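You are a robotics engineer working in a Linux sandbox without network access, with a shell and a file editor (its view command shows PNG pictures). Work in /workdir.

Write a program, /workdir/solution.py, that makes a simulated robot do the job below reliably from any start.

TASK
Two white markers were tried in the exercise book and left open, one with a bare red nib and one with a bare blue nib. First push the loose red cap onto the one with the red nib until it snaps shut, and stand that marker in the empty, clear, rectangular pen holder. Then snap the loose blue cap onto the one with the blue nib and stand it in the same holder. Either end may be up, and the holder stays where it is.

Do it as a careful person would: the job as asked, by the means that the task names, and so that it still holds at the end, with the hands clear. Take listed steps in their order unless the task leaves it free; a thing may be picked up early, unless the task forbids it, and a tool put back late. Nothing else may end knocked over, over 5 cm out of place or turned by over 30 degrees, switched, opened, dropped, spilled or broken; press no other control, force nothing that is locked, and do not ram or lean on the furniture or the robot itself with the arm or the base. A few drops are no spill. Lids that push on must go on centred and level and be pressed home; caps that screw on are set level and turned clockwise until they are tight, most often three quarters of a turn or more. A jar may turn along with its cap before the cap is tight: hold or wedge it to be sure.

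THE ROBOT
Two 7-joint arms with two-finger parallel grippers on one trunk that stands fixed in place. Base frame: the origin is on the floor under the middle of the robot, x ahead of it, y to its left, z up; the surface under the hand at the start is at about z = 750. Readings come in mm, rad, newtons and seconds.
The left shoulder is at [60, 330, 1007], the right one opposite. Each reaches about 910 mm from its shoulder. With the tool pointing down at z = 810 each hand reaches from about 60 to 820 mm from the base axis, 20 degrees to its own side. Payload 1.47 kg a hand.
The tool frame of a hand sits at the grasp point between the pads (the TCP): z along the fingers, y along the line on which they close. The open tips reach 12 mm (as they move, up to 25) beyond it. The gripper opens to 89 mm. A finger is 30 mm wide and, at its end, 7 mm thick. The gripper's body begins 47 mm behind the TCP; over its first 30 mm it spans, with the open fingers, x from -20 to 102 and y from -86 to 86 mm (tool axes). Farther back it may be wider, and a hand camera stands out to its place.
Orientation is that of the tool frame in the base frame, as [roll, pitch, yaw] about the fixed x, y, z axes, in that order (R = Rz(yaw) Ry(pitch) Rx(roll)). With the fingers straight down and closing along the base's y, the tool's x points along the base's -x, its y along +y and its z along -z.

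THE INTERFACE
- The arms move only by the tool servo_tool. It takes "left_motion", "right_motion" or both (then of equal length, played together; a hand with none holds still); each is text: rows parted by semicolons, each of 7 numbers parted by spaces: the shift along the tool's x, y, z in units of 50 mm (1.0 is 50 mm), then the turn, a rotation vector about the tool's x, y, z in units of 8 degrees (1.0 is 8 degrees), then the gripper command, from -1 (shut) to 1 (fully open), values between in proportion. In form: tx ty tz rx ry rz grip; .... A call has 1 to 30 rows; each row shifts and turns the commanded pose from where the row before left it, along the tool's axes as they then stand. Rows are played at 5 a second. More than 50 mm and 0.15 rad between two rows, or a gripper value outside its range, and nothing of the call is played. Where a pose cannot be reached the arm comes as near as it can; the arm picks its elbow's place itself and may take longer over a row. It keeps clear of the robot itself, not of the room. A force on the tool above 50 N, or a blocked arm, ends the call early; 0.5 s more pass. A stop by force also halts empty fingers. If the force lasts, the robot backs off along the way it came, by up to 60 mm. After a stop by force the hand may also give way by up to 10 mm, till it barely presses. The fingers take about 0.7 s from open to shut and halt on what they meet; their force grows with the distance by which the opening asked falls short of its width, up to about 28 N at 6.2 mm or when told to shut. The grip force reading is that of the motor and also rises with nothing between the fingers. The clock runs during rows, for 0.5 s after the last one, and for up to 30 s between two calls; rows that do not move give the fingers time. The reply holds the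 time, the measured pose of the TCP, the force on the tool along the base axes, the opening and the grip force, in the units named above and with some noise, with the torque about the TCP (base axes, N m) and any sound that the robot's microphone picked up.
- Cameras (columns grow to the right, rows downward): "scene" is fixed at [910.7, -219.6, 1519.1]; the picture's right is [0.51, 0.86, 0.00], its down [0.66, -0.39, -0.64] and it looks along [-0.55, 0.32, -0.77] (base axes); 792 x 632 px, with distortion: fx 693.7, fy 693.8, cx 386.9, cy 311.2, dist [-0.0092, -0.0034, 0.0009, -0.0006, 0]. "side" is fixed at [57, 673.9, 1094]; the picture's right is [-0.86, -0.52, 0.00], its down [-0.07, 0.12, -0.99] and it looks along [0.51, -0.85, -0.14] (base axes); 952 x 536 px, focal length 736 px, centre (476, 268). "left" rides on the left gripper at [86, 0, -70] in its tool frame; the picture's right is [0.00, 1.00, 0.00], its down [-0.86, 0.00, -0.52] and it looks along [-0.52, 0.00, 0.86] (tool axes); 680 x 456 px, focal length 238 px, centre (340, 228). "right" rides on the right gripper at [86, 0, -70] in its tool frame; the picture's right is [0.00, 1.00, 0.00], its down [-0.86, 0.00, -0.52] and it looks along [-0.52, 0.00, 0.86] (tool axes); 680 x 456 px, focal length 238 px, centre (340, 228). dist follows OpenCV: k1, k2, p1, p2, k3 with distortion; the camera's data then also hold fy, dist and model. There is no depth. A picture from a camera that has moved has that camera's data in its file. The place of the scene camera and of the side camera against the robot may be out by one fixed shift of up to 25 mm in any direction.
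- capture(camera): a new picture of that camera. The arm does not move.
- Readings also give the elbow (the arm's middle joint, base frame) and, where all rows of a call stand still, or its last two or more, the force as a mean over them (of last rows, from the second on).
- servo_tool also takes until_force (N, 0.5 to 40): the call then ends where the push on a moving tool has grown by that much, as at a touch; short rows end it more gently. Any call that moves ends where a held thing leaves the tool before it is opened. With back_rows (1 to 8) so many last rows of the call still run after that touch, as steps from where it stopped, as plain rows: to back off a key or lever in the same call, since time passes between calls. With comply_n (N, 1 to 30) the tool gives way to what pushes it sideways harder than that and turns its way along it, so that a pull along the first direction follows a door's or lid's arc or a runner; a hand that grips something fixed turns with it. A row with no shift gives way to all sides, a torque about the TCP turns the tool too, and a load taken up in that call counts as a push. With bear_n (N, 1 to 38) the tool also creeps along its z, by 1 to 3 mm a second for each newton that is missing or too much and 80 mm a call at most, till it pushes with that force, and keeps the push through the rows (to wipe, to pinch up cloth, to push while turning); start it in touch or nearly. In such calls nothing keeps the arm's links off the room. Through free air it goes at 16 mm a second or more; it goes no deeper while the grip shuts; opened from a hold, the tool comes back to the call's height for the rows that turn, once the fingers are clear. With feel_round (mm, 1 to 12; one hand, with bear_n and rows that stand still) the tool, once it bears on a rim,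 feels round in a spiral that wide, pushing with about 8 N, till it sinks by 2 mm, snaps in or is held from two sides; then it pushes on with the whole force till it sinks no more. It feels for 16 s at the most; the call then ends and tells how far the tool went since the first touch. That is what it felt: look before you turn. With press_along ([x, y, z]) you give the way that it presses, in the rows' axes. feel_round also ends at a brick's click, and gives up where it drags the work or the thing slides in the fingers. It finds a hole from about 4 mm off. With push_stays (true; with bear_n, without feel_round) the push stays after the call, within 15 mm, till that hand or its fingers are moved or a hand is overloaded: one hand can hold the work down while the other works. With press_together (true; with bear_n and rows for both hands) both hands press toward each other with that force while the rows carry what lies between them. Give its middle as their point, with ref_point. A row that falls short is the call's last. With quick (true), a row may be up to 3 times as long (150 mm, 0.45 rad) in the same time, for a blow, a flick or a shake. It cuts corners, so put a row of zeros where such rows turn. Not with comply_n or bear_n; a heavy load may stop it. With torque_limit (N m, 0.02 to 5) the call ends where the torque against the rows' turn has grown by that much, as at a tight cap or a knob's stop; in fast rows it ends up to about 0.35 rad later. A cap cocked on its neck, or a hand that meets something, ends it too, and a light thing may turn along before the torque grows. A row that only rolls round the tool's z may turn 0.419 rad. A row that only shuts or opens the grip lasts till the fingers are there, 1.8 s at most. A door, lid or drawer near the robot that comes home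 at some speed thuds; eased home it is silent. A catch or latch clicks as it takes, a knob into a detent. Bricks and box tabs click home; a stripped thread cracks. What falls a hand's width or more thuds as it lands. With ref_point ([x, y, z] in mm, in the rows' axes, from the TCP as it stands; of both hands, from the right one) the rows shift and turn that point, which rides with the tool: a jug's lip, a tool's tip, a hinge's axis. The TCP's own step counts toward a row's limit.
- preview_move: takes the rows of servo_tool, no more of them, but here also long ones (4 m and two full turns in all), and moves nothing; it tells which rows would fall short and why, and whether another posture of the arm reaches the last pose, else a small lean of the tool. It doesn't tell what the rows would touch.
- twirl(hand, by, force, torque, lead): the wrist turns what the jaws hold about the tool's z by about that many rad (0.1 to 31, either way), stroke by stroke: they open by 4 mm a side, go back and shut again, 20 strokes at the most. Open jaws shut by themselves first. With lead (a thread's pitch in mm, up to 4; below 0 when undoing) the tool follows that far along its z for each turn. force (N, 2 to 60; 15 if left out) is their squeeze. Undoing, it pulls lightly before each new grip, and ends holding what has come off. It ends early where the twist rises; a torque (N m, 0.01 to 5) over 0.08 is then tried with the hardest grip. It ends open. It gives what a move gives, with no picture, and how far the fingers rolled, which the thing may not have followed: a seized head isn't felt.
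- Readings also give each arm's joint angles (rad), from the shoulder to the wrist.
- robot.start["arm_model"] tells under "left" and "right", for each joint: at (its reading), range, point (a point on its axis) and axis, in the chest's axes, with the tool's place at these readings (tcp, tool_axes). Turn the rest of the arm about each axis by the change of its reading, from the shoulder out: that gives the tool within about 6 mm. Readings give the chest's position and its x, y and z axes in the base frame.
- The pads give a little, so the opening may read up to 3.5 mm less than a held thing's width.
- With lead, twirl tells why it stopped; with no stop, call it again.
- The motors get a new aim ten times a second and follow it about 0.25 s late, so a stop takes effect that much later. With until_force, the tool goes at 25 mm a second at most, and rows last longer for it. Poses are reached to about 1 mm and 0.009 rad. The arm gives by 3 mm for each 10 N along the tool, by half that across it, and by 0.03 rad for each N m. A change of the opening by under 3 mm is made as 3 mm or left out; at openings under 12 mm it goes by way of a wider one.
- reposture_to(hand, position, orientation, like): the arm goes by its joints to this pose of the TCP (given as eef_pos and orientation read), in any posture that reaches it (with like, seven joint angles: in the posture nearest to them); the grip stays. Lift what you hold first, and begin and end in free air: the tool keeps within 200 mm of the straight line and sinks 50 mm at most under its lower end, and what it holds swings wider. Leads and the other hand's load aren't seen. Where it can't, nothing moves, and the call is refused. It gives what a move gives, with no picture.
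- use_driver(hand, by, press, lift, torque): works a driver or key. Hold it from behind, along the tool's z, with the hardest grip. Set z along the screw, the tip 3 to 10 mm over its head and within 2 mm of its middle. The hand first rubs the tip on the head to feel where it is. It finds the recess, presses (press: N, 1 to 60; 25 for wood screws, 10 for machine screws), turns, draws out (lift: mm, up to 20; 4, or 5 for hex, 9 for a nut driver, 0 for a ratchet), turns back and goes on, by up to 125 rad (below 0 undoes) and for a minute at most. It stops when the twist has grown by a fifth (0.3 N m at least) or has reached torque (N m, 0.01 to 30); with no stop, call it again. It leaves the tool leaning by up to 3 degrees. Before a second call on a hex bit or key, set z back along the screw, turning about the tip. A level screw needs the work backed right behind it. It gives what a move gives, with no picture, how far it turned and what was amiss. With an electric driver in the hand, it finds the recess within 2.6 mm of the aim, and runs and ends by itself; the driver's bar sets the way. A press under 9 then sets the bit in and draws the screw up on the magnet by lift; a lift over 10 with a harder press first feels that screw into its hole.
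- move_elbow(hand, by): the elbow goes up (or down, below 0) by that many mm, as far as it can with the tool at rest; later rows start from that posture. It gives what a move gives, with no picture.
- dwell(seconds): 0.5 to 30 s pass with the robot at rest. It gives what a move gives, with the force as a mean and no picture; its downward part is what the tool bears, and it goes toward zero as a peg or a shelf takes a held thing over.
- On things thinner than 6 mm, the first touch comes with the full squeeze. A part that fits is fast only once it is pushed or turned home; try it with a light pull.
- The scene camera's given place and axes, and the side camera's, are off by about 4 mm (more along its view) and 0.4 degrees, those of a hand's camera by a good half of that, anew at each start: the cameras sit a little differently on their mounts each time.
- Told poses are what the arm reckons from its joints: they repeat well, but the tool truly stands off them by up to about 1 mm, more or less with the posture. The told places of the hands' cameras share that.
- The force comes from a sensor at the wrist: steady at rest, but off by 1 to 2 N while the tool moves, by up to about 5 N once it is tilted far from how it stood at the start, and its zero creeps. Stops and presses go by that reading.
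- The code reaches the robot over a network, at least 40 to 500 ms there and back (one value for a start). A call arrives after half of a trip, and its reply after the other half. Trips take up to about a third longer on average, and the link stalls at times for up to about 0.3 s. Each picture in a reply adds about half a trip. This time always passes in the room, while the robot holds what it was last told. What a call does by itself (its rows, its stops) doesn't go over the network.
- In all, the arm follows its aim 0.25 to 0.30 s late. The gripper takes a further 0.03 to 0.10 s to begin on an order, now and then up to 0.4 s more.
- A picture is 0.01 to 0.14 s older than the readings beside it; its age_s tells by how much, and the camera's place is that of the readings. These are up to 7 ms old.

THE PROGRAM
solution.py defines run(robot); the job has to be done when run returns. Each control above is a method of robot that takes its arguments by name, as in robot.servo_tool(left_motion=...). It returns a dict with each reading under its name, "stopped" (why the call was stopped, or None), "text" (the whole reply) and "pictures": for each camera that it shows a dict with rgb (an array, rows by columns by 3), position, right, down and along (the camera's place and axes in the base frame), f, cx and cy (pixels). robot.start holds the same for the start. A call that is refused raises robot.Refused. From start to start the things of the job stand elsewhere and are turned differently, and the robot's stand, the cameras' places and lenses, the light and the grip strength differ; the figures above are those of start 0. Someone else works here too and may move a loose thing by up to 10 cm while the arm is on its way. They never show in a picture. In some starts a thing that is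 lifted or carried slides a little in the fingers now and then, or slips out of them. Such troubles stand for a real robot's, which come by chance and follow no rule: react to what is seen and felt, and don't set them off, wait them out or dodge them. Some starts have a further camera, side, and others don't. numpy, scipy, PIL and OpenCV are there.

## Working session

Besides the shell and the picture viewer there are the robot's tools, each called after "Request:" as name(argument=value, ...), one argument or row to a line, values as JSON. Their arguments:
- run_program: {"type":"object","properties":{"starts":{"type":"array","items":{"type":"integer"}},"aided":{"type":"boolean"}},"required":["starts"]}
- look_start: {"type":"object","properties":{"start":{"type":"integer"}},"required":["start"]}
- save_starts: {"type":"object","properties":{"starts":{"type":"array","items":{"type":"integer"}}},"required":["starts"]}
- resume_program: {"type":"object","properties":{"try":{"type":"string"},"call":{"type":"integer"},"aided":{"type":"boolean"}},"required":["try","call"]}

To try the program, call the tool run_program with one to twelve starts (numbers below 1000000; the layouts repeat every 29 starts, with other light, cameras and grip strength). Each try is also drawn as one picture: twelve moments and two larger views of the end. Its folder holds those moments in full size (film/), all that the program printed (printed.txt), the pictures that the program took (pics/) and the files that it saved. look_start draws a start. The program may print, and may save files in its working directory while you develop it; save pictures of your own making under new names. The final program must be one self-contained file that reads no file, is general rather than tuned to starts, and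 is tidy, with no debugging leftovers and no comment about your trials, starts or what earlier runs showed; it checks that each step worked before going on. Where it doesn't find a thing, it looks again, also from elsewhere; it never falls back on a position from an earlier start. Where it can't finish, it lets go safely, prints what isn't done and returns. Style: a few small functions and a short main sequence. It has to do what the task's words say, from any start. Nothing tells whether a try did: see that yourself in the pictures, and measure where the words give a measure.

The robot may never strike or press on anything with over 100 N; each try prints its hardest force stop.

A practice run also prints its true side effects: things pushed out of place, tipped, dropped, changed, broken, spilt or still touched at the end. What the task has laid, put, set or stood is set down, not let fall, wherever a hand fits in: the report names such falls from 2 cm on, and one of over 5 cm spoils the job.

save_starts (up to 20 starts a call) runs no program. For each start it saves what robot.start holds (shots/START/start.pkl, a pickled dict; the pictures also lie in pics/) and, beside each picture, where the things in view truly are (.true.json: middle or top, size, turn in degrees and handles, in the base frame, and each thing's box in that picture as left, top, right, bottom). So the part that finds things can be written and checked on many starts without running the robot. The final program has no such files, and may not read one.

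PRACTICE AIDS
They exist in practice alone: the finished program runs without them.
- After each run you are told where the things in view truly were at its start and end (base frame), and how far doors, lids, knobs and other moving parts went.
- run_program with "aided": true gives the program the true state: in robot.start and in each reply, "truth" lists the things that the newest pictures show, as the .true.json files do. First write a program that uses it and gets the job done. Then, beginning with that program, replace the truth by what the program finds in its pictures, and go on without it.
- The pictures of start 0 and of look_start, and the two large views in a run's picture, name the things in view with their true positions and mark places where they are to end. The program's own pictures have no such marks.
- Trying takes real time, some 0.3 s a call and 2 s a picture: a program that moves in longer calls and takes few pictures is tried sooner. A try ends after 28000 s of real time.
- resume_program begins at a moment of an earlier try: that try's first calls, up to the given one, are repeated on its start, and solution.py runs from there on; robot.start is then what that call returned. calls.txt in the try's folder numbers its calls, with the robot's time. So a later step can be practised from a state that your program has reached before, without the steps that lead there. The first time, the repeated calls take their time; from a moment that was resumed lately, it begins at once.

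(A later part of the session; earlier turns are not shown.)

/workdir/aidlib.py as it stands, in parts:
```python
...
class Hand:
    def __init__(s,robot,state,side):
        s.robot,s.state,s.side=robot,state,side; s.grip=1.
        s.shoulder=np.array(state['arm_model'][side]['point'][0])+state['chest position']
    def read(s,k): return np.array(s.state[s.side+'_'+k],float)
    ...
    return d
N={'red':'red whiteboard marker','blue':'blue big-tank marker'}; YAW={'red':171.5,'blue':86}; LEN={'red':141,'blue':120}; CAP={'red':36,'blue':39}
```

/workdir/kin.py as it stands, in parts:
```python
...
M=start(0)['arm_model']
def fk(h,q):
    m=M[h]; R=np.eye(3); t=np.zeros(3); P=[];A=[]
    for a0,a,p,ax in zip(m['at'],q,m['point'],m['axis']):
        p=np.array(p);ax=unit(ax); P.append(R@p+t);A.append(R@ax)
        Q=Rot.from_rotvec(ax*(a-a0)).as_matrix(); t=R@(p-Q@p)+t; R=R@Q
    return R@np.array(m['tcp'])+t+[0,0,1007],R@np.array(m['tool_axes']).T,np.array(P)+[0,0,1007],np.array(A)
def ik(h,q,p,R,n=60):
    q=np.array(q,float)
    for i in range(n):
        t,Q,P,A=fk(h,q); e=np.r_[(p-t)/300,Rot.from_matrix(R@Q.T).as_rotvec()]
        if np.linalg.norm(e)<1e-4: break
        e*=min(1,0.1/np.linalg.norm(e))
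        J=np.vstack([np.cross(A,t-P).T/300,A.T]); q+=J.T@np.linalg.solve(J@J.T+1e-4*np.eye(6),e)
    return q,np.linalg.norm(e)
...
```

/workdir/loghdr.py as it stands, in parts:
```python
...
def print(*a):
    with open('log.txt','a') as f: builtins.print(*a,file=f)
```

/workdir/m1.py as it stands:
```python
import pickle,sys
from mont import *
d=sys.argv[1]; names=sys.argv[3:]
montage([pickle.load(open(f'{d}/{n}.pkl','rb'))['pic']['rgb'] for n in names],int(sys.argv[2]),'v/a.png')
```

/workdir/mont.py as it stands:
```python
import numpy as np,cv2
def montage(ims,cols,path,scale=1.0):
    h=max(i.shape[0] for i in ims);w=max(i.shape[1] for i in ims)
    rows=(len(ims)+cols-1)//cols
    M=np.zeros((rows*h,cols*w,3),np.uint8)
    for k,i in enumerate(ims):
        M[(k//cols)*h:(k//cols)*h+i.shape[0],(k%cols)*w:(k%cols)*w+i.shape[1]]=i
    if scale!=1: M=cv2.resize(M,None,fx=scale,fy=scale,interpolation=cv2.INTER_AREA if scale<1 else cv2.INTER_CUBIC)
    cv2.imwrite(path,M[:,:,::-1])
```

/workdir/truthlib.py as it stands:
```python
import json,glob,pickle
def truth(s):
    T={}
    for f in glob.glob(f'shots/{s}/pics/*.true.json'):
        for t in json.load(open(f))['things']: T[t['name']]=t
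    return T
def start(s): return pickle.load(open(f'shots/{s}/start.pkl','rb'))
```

View /workdir/runs/010_start1/film.png

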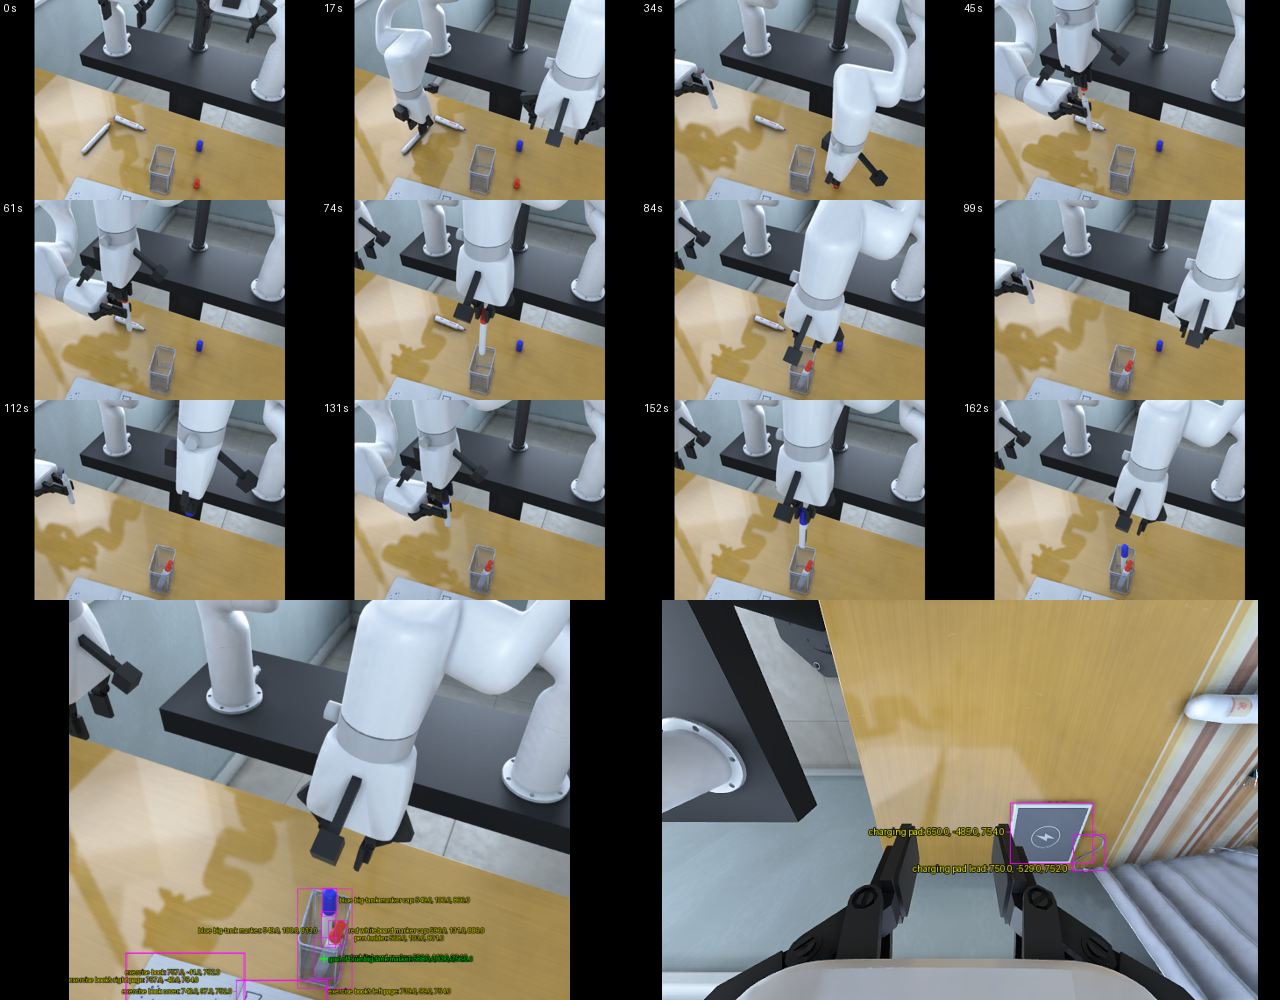

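```bash
cd /workdir; cat > k2.py <<'E'
from kin import *
np.set_printoptions(precision=2,suppress=True,linewidth=200)
def posture(yaw,tilt=0,roll=0): return Rot.from_euler('ZXY',[yaw,180+roll,tilt],degrees=True).as_matrix()
q0=np.array(M['right']['at']); p0=np.array([371.7,-122.7,1098.3])
def path(h,q,a,b,n=25):
    for s in np.linspace(0,1,n):
        v=np.array(a)*(1-s)+np.array(b)*s; q,e=ik(h,q,v[:3],posture(v[3],v[4]))
    return q,e
for pick in ([570,-141,777,171,0],[483,-70,777,86,0]):
  q1,e=path('right',q0,[*p0,180,0],pick)
  q1,e=path('right',q1,pick,[pick[0],pick[1],900,pick[3],0])
  for spot in ([540,-50],[450,-150],[600,-200],[520,100]):
    for yaw in (10,30,50,70,90,110):
        q,e=path('right',q1,[pick[0],pick[1],900,pick[3],0],[*spot,900,yaw,90]); q,e=path('right',q,[*spot,900,yaw,90],[*spot,825,yaw,90])
        P=fk('right',q)[2]; print(spot,yaw,q,'%.3f'%e,'elbow',P[3].round(),'wrist',P[4].round())
E
python k2.py
```

```text
[540, -50] 10 [ 1.    0.58 -0.21  2.41  3.8   1.37 -3.15] 0.000 elbow [ 180. -165. 1224.] wrist [297. -94. 901.]
[540, -50] 30 [ 0.78  0.55 -0.22  2.5   3.21  1.46 -3.04] 0.000 elbow [ 207. -200. 1231.] wrist [ 322. -167.  901.]
[540, -50] 50 [ 0.55  0.58 -0.23  2.44  2.62  1.51 -2.96] 0.000 elbow [ 239. -235. 1225.] wrist [ 371. -230.  900.]
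[540, -50] 70 [ 0.37  0.66 -0.23  2.24  2.12  1.56 -2.85] 0.000 elbow [ 269. -261. 1207.] wrist [ 435. -275.  898.]
[540, -50] 90 [ 0.26  0.79 -0.21  1.95  1.73  1.66 -2.72] 0.000 elbow [ 300. -277. 1176.] wrist [ 509. -297.  894.]
[540, -50] 110 [ 0.19  0.98 -0.17  1.58  1.44  1.83 -2.58] 0.000 elbow [ 329. -286. 1127.] wrist [ 587. -296.  889.]
[450, -150] 10 [ 0.99  0.45 -0.18  2.83  3.8   1.62 -3.  ] 0.000 elbow [ 163. -190. 1249.] wrist [ 205. -183.  900.]
[450, -150] 30 [ 0.76  0.46 -0.34  2.9   3.07  1.77 -3.01] 0.000 elbow [ 199. -223. 1247.] wrist [ 231. -265.  900.]
[450, -150] 50 [ 0.47  0.5  -0.45  2.77  2.35  1.78 -3.06] 0.000 elbow [ 233. -267. 1241.] wrist [ 286. -335.  901.]
[450, -150] 70 [ 0.3   0.58 -0.44  2.53  1.87  1.77 -3.  ] 0.000 elbow [ 258. -293. 1226.] wrist [ 356. -378.  900.]
[450, -150] 90 [ 0.21  0.69 -0.4   2.25  1.53  1.84 -2.91] 0.000 elbow [ 283. -303. 1202.] wrist [ 433. -397.  899.]
[450, -150] 110 [ 0.17  0.82 -0.35  1.93  1.27  1.96 -2.84] 0.000 elbow [ 308. -305. 1170.] wrist [ 513. -390.  897.]
[600, -200] 10 [ 0.64  0.56 -0.31  2.49  3.34  1.43 -3.  ] 0.000 elbow [ 229. -223. 1228.] wrist [ 355. -232.  900.]
[600, -200] 30 [ 0.4   0.58 -0.33  2.46  2.75  1.53 -2.93] 0.000 elbow [ 253. -267. 1225.] wrist [ 378. -310.  899.]
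[600, -200] 50 [ 0.2   0.66 -0.32  2.29  2.23  1.59 -2.85] 0.000 elbow [ 277. -304. 1209.] wrist [ 424. -375.  898.]
[600, -200] 70 [ 0.06  0.78 -0.3   2.01  1.83  1.69 -2.73] 0.000 elbow [ 303. -331. 1179.] wrist [ 487. -422.  895.]
[600, -200] 90 [-0.03  0.96 -0.26  1.65  1.53  1.84 -2.61] 0.000 elbow [ 328. -351. 1135.] wrist [ 561. -447.  891.]
[600, -200] 110 [-0.09  1.2  -0.19  1.15  1.3   2.05 -2.46] 0.000 elbow [ 350. -367. 1065.] wrist [ 639. -448.  884.]
[520, 100] 10 [ 1.27  0.75 -0.26  2.04  4.12  1.21 -3.34] 0.000 elbow [ 143. -107. 1186.] wrist [280.  42. 899.]
[520, 100] 30 [ 1.05  0.66 -0.16  2.19  3.55  1.27 -3.16] 0.000 elbow [ 178. -143. 1206.] wrist [307. -25. 901.]
[520, 100] 50 [ 0.81  0.65 -0.12  2.23  2.98  1.31 -3.03] 0.000 elbow [ 215. -176. 1209.] wrist [355. -84. 901.]
[520, 100] 70 [ 0.61  0.7  -0.09  2.12  2.44  1.36 -2.89] 0.000 elbow [ 251. -204. 1197.] wrist [ 418. -125.  899.]
[520, 100] 90 [ 0.47  0.81 -0.07  1.88  1.97  1.44 -2.71] 0.000 elbow [ 284. -221. 1170.] wrist [ 488. -147.  894.]
[520, 100] 110 [ 0.39  1.   -0.05  1.53  1.6   1.6  -2.53] 0.000 elbow [ 315. -229. 1122.] wrist [ 563. -147.  887.]
[540, -50] 10 [ 1.09  0.59 -0.3   2.4   3.82  1.34 -3.12] 0.000 elbow [ 168. -154. 1222.] wrist [297. -91. 901.]
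[540, -50] 30 [ 0.86  0.56 -0.28  2.5   3.23  1.45 -3.  ] 0.000 elbow [ 200. -190. 1229.] wrist [ 321. -164.  900.]
[540, -50] 50 [ 0.64  0.59 -0.31  2.44  2.65  1.53 -2.93] 0.000 elbow [ 233. -221. 1223.] wrist [ 369. -229.  899.]
[540, -50] 70 [ 0.44  0.67 -0.3   2.25  2.15  1.6  -2.83] 0.000 elbow [ 267. -249. 1205.] wrist [ 434. -274.  897.]
[540, -50] 90 [ 0.3   0.8  -0.26  1.96  1.75  1.69 -2.72] 0.000 elbow [ 299. -270. 1174.] wrist [ 509. -297.  894.]
[540, -50] 110 [ 0.21  0.98 -0.19  1.58  1.45  1.84 -2.58] 0.000 elbow [ 328. -284. 1127.] wrist [ 587. -296.  890.]
[450, -150] 10 [ 0.98  0.45 -0.17  2.83  3.79  1.63 -3.01] 0.000 elbow [ 164. -191. 1249.] wrist [ 205. -183.  900.]
[450, -150] 30 [ 0.9   0.49 -0.44  2.9   3.13  1.78 -2.95] 0.000 elbow [ 189. -204. 1244.] wrist [ 229. -261.  900.]
[450, -150] 50 [ 0.69  0.56 -0.62  2.78  2.43  1.86 -2.98] 0.000 elbow [ 227. -230. 1232.] wrist [ 282. -331.  900.]
[450, -150] 70 [ 0.47  0.63 -0.6   2.54  1.92  1.87 -2.97] 0.000 elbow [ 259. -261. 1217.] wrist [ 353. -377.  900.]
[450, -150] 90 [ 0.32  0.72 -0.51  2.25  1.57  1.91 -2.91] 0.000 elbow [ 285. -283. 1196.] wrist [ 433. -397.  899.]
[450, -150] 110 [ 0.23  0.84 -0.41  1.93  1.29  1.99 -2.85] 0.000 elbow [ 309. -294. 1166.] wrist [ 514. -389.  898.]
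[600, -200] 10 [ 0.74  0.59 -0.4   2.49  3.37  1.42 -2.95] 0.000 elbow [ 223. -208. 1224.] wrist [ 354. -229.  900.]
[600, -200] 30 [ 0.52  0.61 -0.43  2.47  2.79  1.55 -2.88] 0.000 elbow [ 250. -247. 1221.] wrist [ 376. -306.  898.]
[600, -200] 50 [ 0.3   0.68 -0.42  2.29  2.27  1.64 -2.81] 0.000 elbow [ 278. -285. 1205.] wrist [ 423. -373.  897.]
[600, -200] 70 [ 0.13  0.8  -0.38  2.01  1.86  1.74 -2.72] 0.000 elbow [ 305. -318. 1176.] wrist [ 487. -421.  894.]
[600, -200] 90 [ 0.01  0.96 -0.31  1.65  1.55  1.87 -2.61] 0.000 elbow [ 329. -344. 1133.] wrist [ 562. -447.  891.]
[600, -200] 110 [-0.08  1.2  -0.22  1.15  1.33  2.06 -2.46] 0.000 elbow [ 350. -364. 1064.] wrist [ 639. -448.  884.]
[520, 100] 10 [ 1.58  0.86 -0.59  2.01  4.24  1.02 -3.24] 0.000 elbow [  88.  -80. 1166.] wrist [278.  50. 901.]
[520, 100] 30 [ 1.15  0.68 -0.26  2.19  3.58  1.24 -3.12] 0.000 elbow [ 164. -132. 1203.] wrist [305. -22. 901.]
[520, 100] 50 [ 0.86  0.65 -0.16  2.23  2.99  1.32 -3.01] 0.000 elbow [ 210. -170. 1208.] wrist [354. -82. 900.]
[520, 100] 70 [ 0.64  0.7  -0.12  2.12  2.45  1.37 -2.87] 0.000 elbow [ 248. -199. 1197.] wrist [ 417. -125.  898.]
[520, 100] 90 [ 0.48  0.82 -0.09  1.89  1.98  1.45 -2.71] 0.000 elbow [ 283. -219. 1170.] wrist [ 488. -147.  894.]
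[520, 100] 110 [ 0.38  1.   -0.05  1.53  1.6   1.6  -2.53] 0.000 elbow [ 316. -230. 1122.] wrist [ 563. -147.  887.]
```

```bash
cd /workdir; python m1.py runs/010_start1 2 red_mr red_ml blue_mr blue_ml blue_hh blue_end
```

```text
(no output)
```

View /workdir/v/a.png

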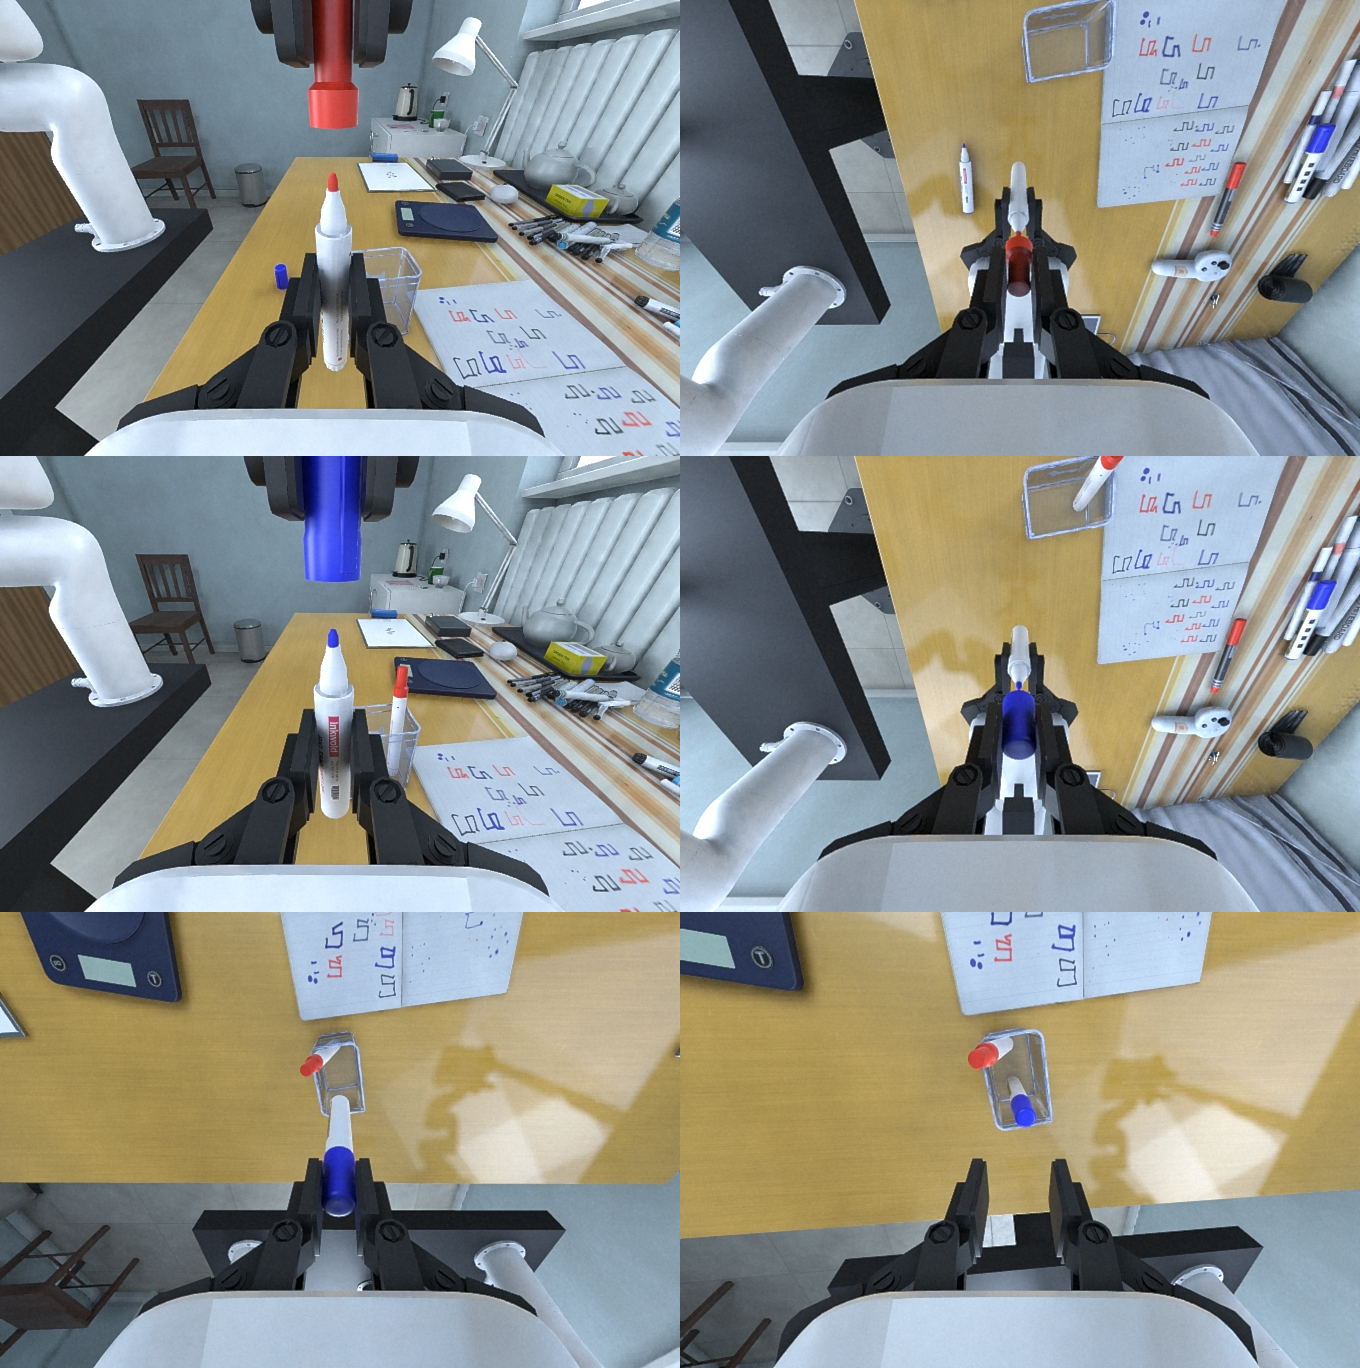

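```bash
cd /workdir; cat > prof.py <<'E'
import pickle,numpy as np,cv2
from mont import *
def proj(pic,P):
    d=np.asarray(P,float)-pic['position']; z=d@pic['along']
    return np.stack([pic['cx']+pic['f']*(d@pic['right'])/z,pic['cy']+pic['f']*(d@pic['down'])/z],-1)
def rect(pic,o,a,b,ra,rb,k=6):
    A,B=np.meshgrid(np.arange(ra[0],ra[1],1/k),np.arange(rb[0],rb[1],1/k))
    uv=proj(pic,o+A[...,None]*a+B[...,None]*b).astype('f')
    im=cv2.remap(pic['rgb'],uv[...,0],uv[...,1],cv2.INTER_CUBIC)
    for t in range(ra[0],ra[1]):
        if t%5==0:
            x=int((t-ra[0])*k); cv2.line(im,(x,0),(x,14 if t%10==0 else 7),(0,0,0),1)
            if t%10==0: cv2.putText(im,str(t),(x+2,22),0,.35,(0,0,0))
    for t in range(rb[0],rb[1]):
        if t%5==0: y=int((t-rb[0])*k); cv2.line(im,(0,y),(14 if t%10==0 else 7,y),(0,0,0),1)
    return im
N={'red':'red whiteboard marker','blue':'blue big-tank marker'}; YAW={'red':171.5,'blue':86}; LEN={'red':141,'blue':120}
ims=[]
for c in N:
    D=pickle.load(open(f'runs/010_start1/{c}_lm.pkl','rb')); m=np.array(D['T'][N[c]]['centre']); h=np.radians(YAW[c]); a=np.array([np.cos(h),np.sin(h),0])
    print(D['T'][N[c]],D['T'][N[c]+' cap'])
    ims.append(rect(D['pic'],m+a*LEN[c]/2,-a,np.cross([0,0,1],a),(-10,155),(-15,15)))
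    D=pickle.load(open(f'runs/010_start1/{c}_mr.pkl','rb')); m=np.array(D['T'][N[c]]['centre'])+[0,0,LEN[c]/2]
    ims.append(rect(D['pic'],m,np.array([0,0,-1.]),np.array([1.,0,0]),(-60,60),(-15,15),8))
    D=pickle.load(open(f'runs/010_start1/{c}_pr.pkl','rb')); m=np.array(D['T'][N[c]]['centre'])+[0,0,LEN[c]/2]
    ims.append(rect(D['pic'],m,np.array([0,0,-1.]),np.array([1.,0,0]),(-60,60),(-15,15),8))
montage(ims,1,'v/a.png')
E
python prof.py; python - <<'E'
from truthlib import *
for n,t in truth(0).items(): print(n,t['centre'],t.get('size'))
E
```

```text
{'name': 'red whiteboard marker', 'centre': [520.0, -141.0, 758.0], 'size': [16.0, 16.0, 141.0], 'yaw': 117.0, 'tilt': 90, 'foot_top_z': [750.0, 766.0]} {'name': 'red whiteboard marker cap', 'centre': [550.0, 200.0, 768.0], 'size': [16.0, 16.0, 36.0], 'yaw': -90.0, 'tilt': 0, 'foot_top_z': [750.0, 786.0]}
{'name': 'blue big-tank marker', 'centre': [433.0, -70.0, 759.0], 'size': [18.0, 18.0, 120.0], 'yaw': 86.0, 'tilt': 90, 'foot_top_z': [750.0, 768.0]} {'name': 'blue big-tank marker cap', 'centre': [430.0, 169.0, 769.0], 'size': [20.0, 19.0, 39.0], 'yaw': -90.0, 'tilt': 0, 'foot_top_z': [750.0, 789.0]}
red whiteboard marker [570.0, -141.0, 758.0] [16.0, 16.0, 141.0]
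pen holder [581.0, 85.0, 801.0] [84.0, 55.0, 102.0]
blue big-tank marker [483.0, -70.0, 759.0] [18.0, 18.0, 120.0]
blue big-tank marker cap [480.0, 169.0, 769.0] [20.0, 19.0, 39.0]
red whiteboard marker cap [600.0, 200.0, 768.0] [16.0, 16.0, 36.0]
```

View /workdir/v/a.png

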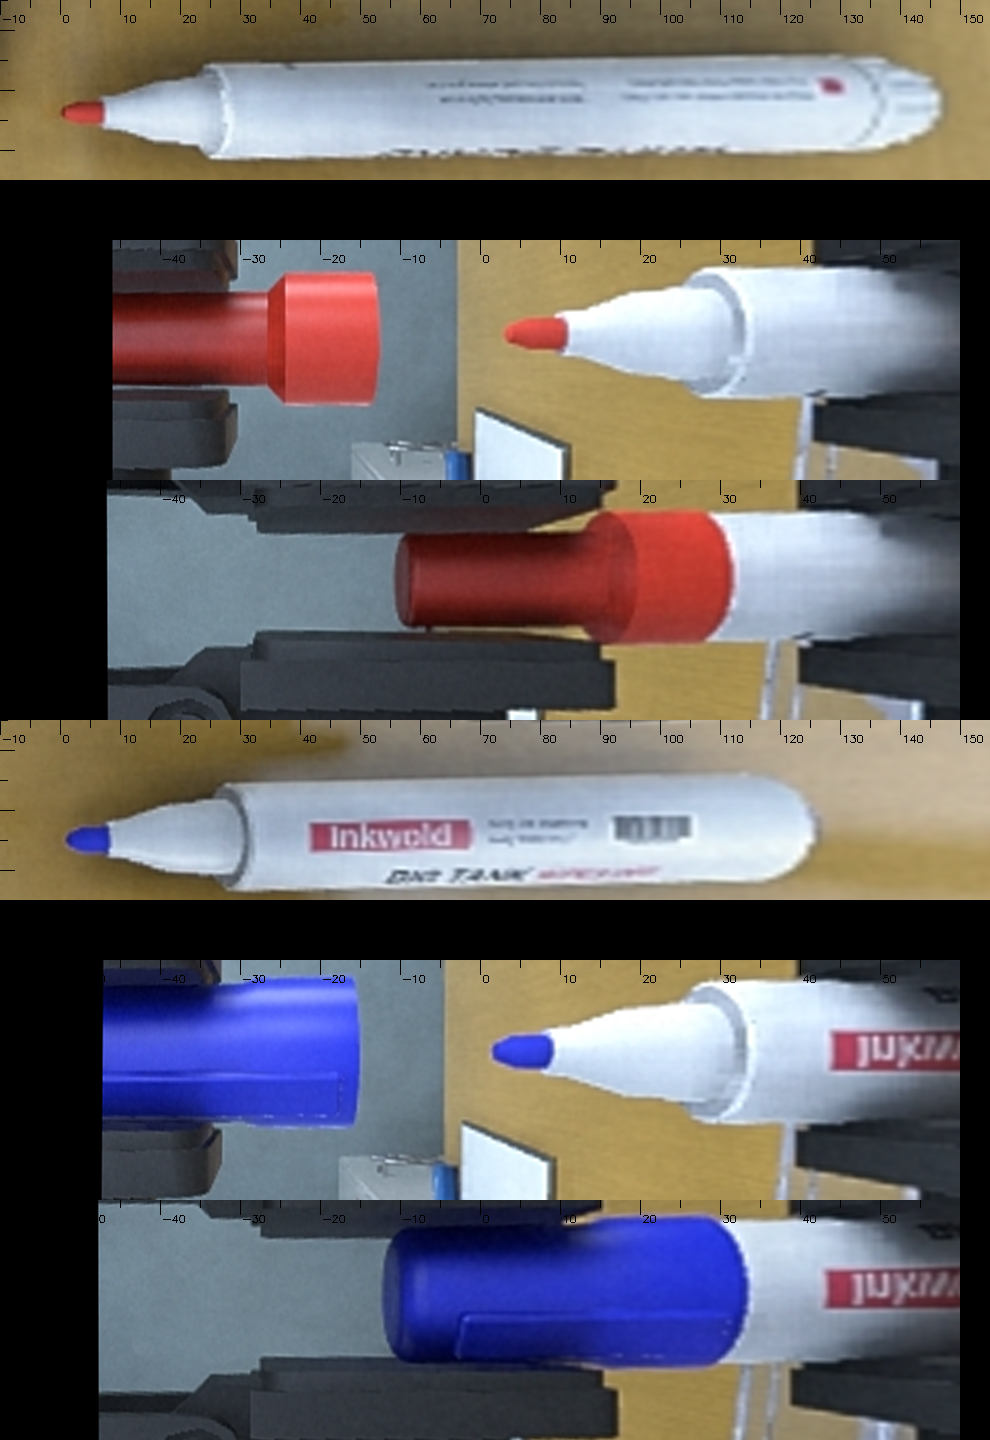

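```bash
cd /workdir; cat > lay.py <<'E'
import pickle,numpy as np,cv2,glob
from mont import *
def layers(rgb):
    r,g,b=cv2.GaussianBlur(rgb.astype('f'),(0,0),0.6).transpose(2,0,1)
    return (r-np.maximum(g,b))/(r+25),(b-np.maximum(r,g))/(b+25),(b+5)/(r+5)
ims=[]
for s in (2,3,4,5,6,7,13,16,17,18,19,1):
    D=pickle.load(open(f'runs/010_start{s}/s_r.pkl','rb')); rgb=D['pic']['rgb']
    R,B,P=layers(rgb); g=np.clip((P-.2)/1.0,0,1)*255
    v=np.dstack([g,g,g]); v[R>.4]=(255,0,0); v[B>.35]=(0,0,255)
    ims+=[rgb[:300,150:],v.astype('uint8')[:300,150:]]
    print(s,np.median(rgb[430:450,300:380].reshape(-1,3),0),np.median(rgb[:200].reshape(-1,3),0))
montage(ims,4,'v/a.png',0.8)
E
python lay.py
```

```text
2 [213. 228. 237.] [146. 126.  75.]
3 [218. 242. 255.] [155. 139.  91.]
4 [255. 255. 255.] [198. 160.  93.]
5 [217. 230. 235.] [144. 124.  71.]
6 [204. 218. 226.] [132. 115.  71.]
7 [231. 242. 245.] [152. 133.  91.]
13 [237. 249. 252.] [167. 142.  89.]
16 [238. 239. 243.] [145. 126.  79.]
17 [231. 244. 251.] [159. 136.  84.]
18 [253. 255. 255.] [132. 115.  71.]
19 [169. 190. 202.] [143. 122.  72.]
1 [255. 255. 255.] [166. 143.  91.]
```

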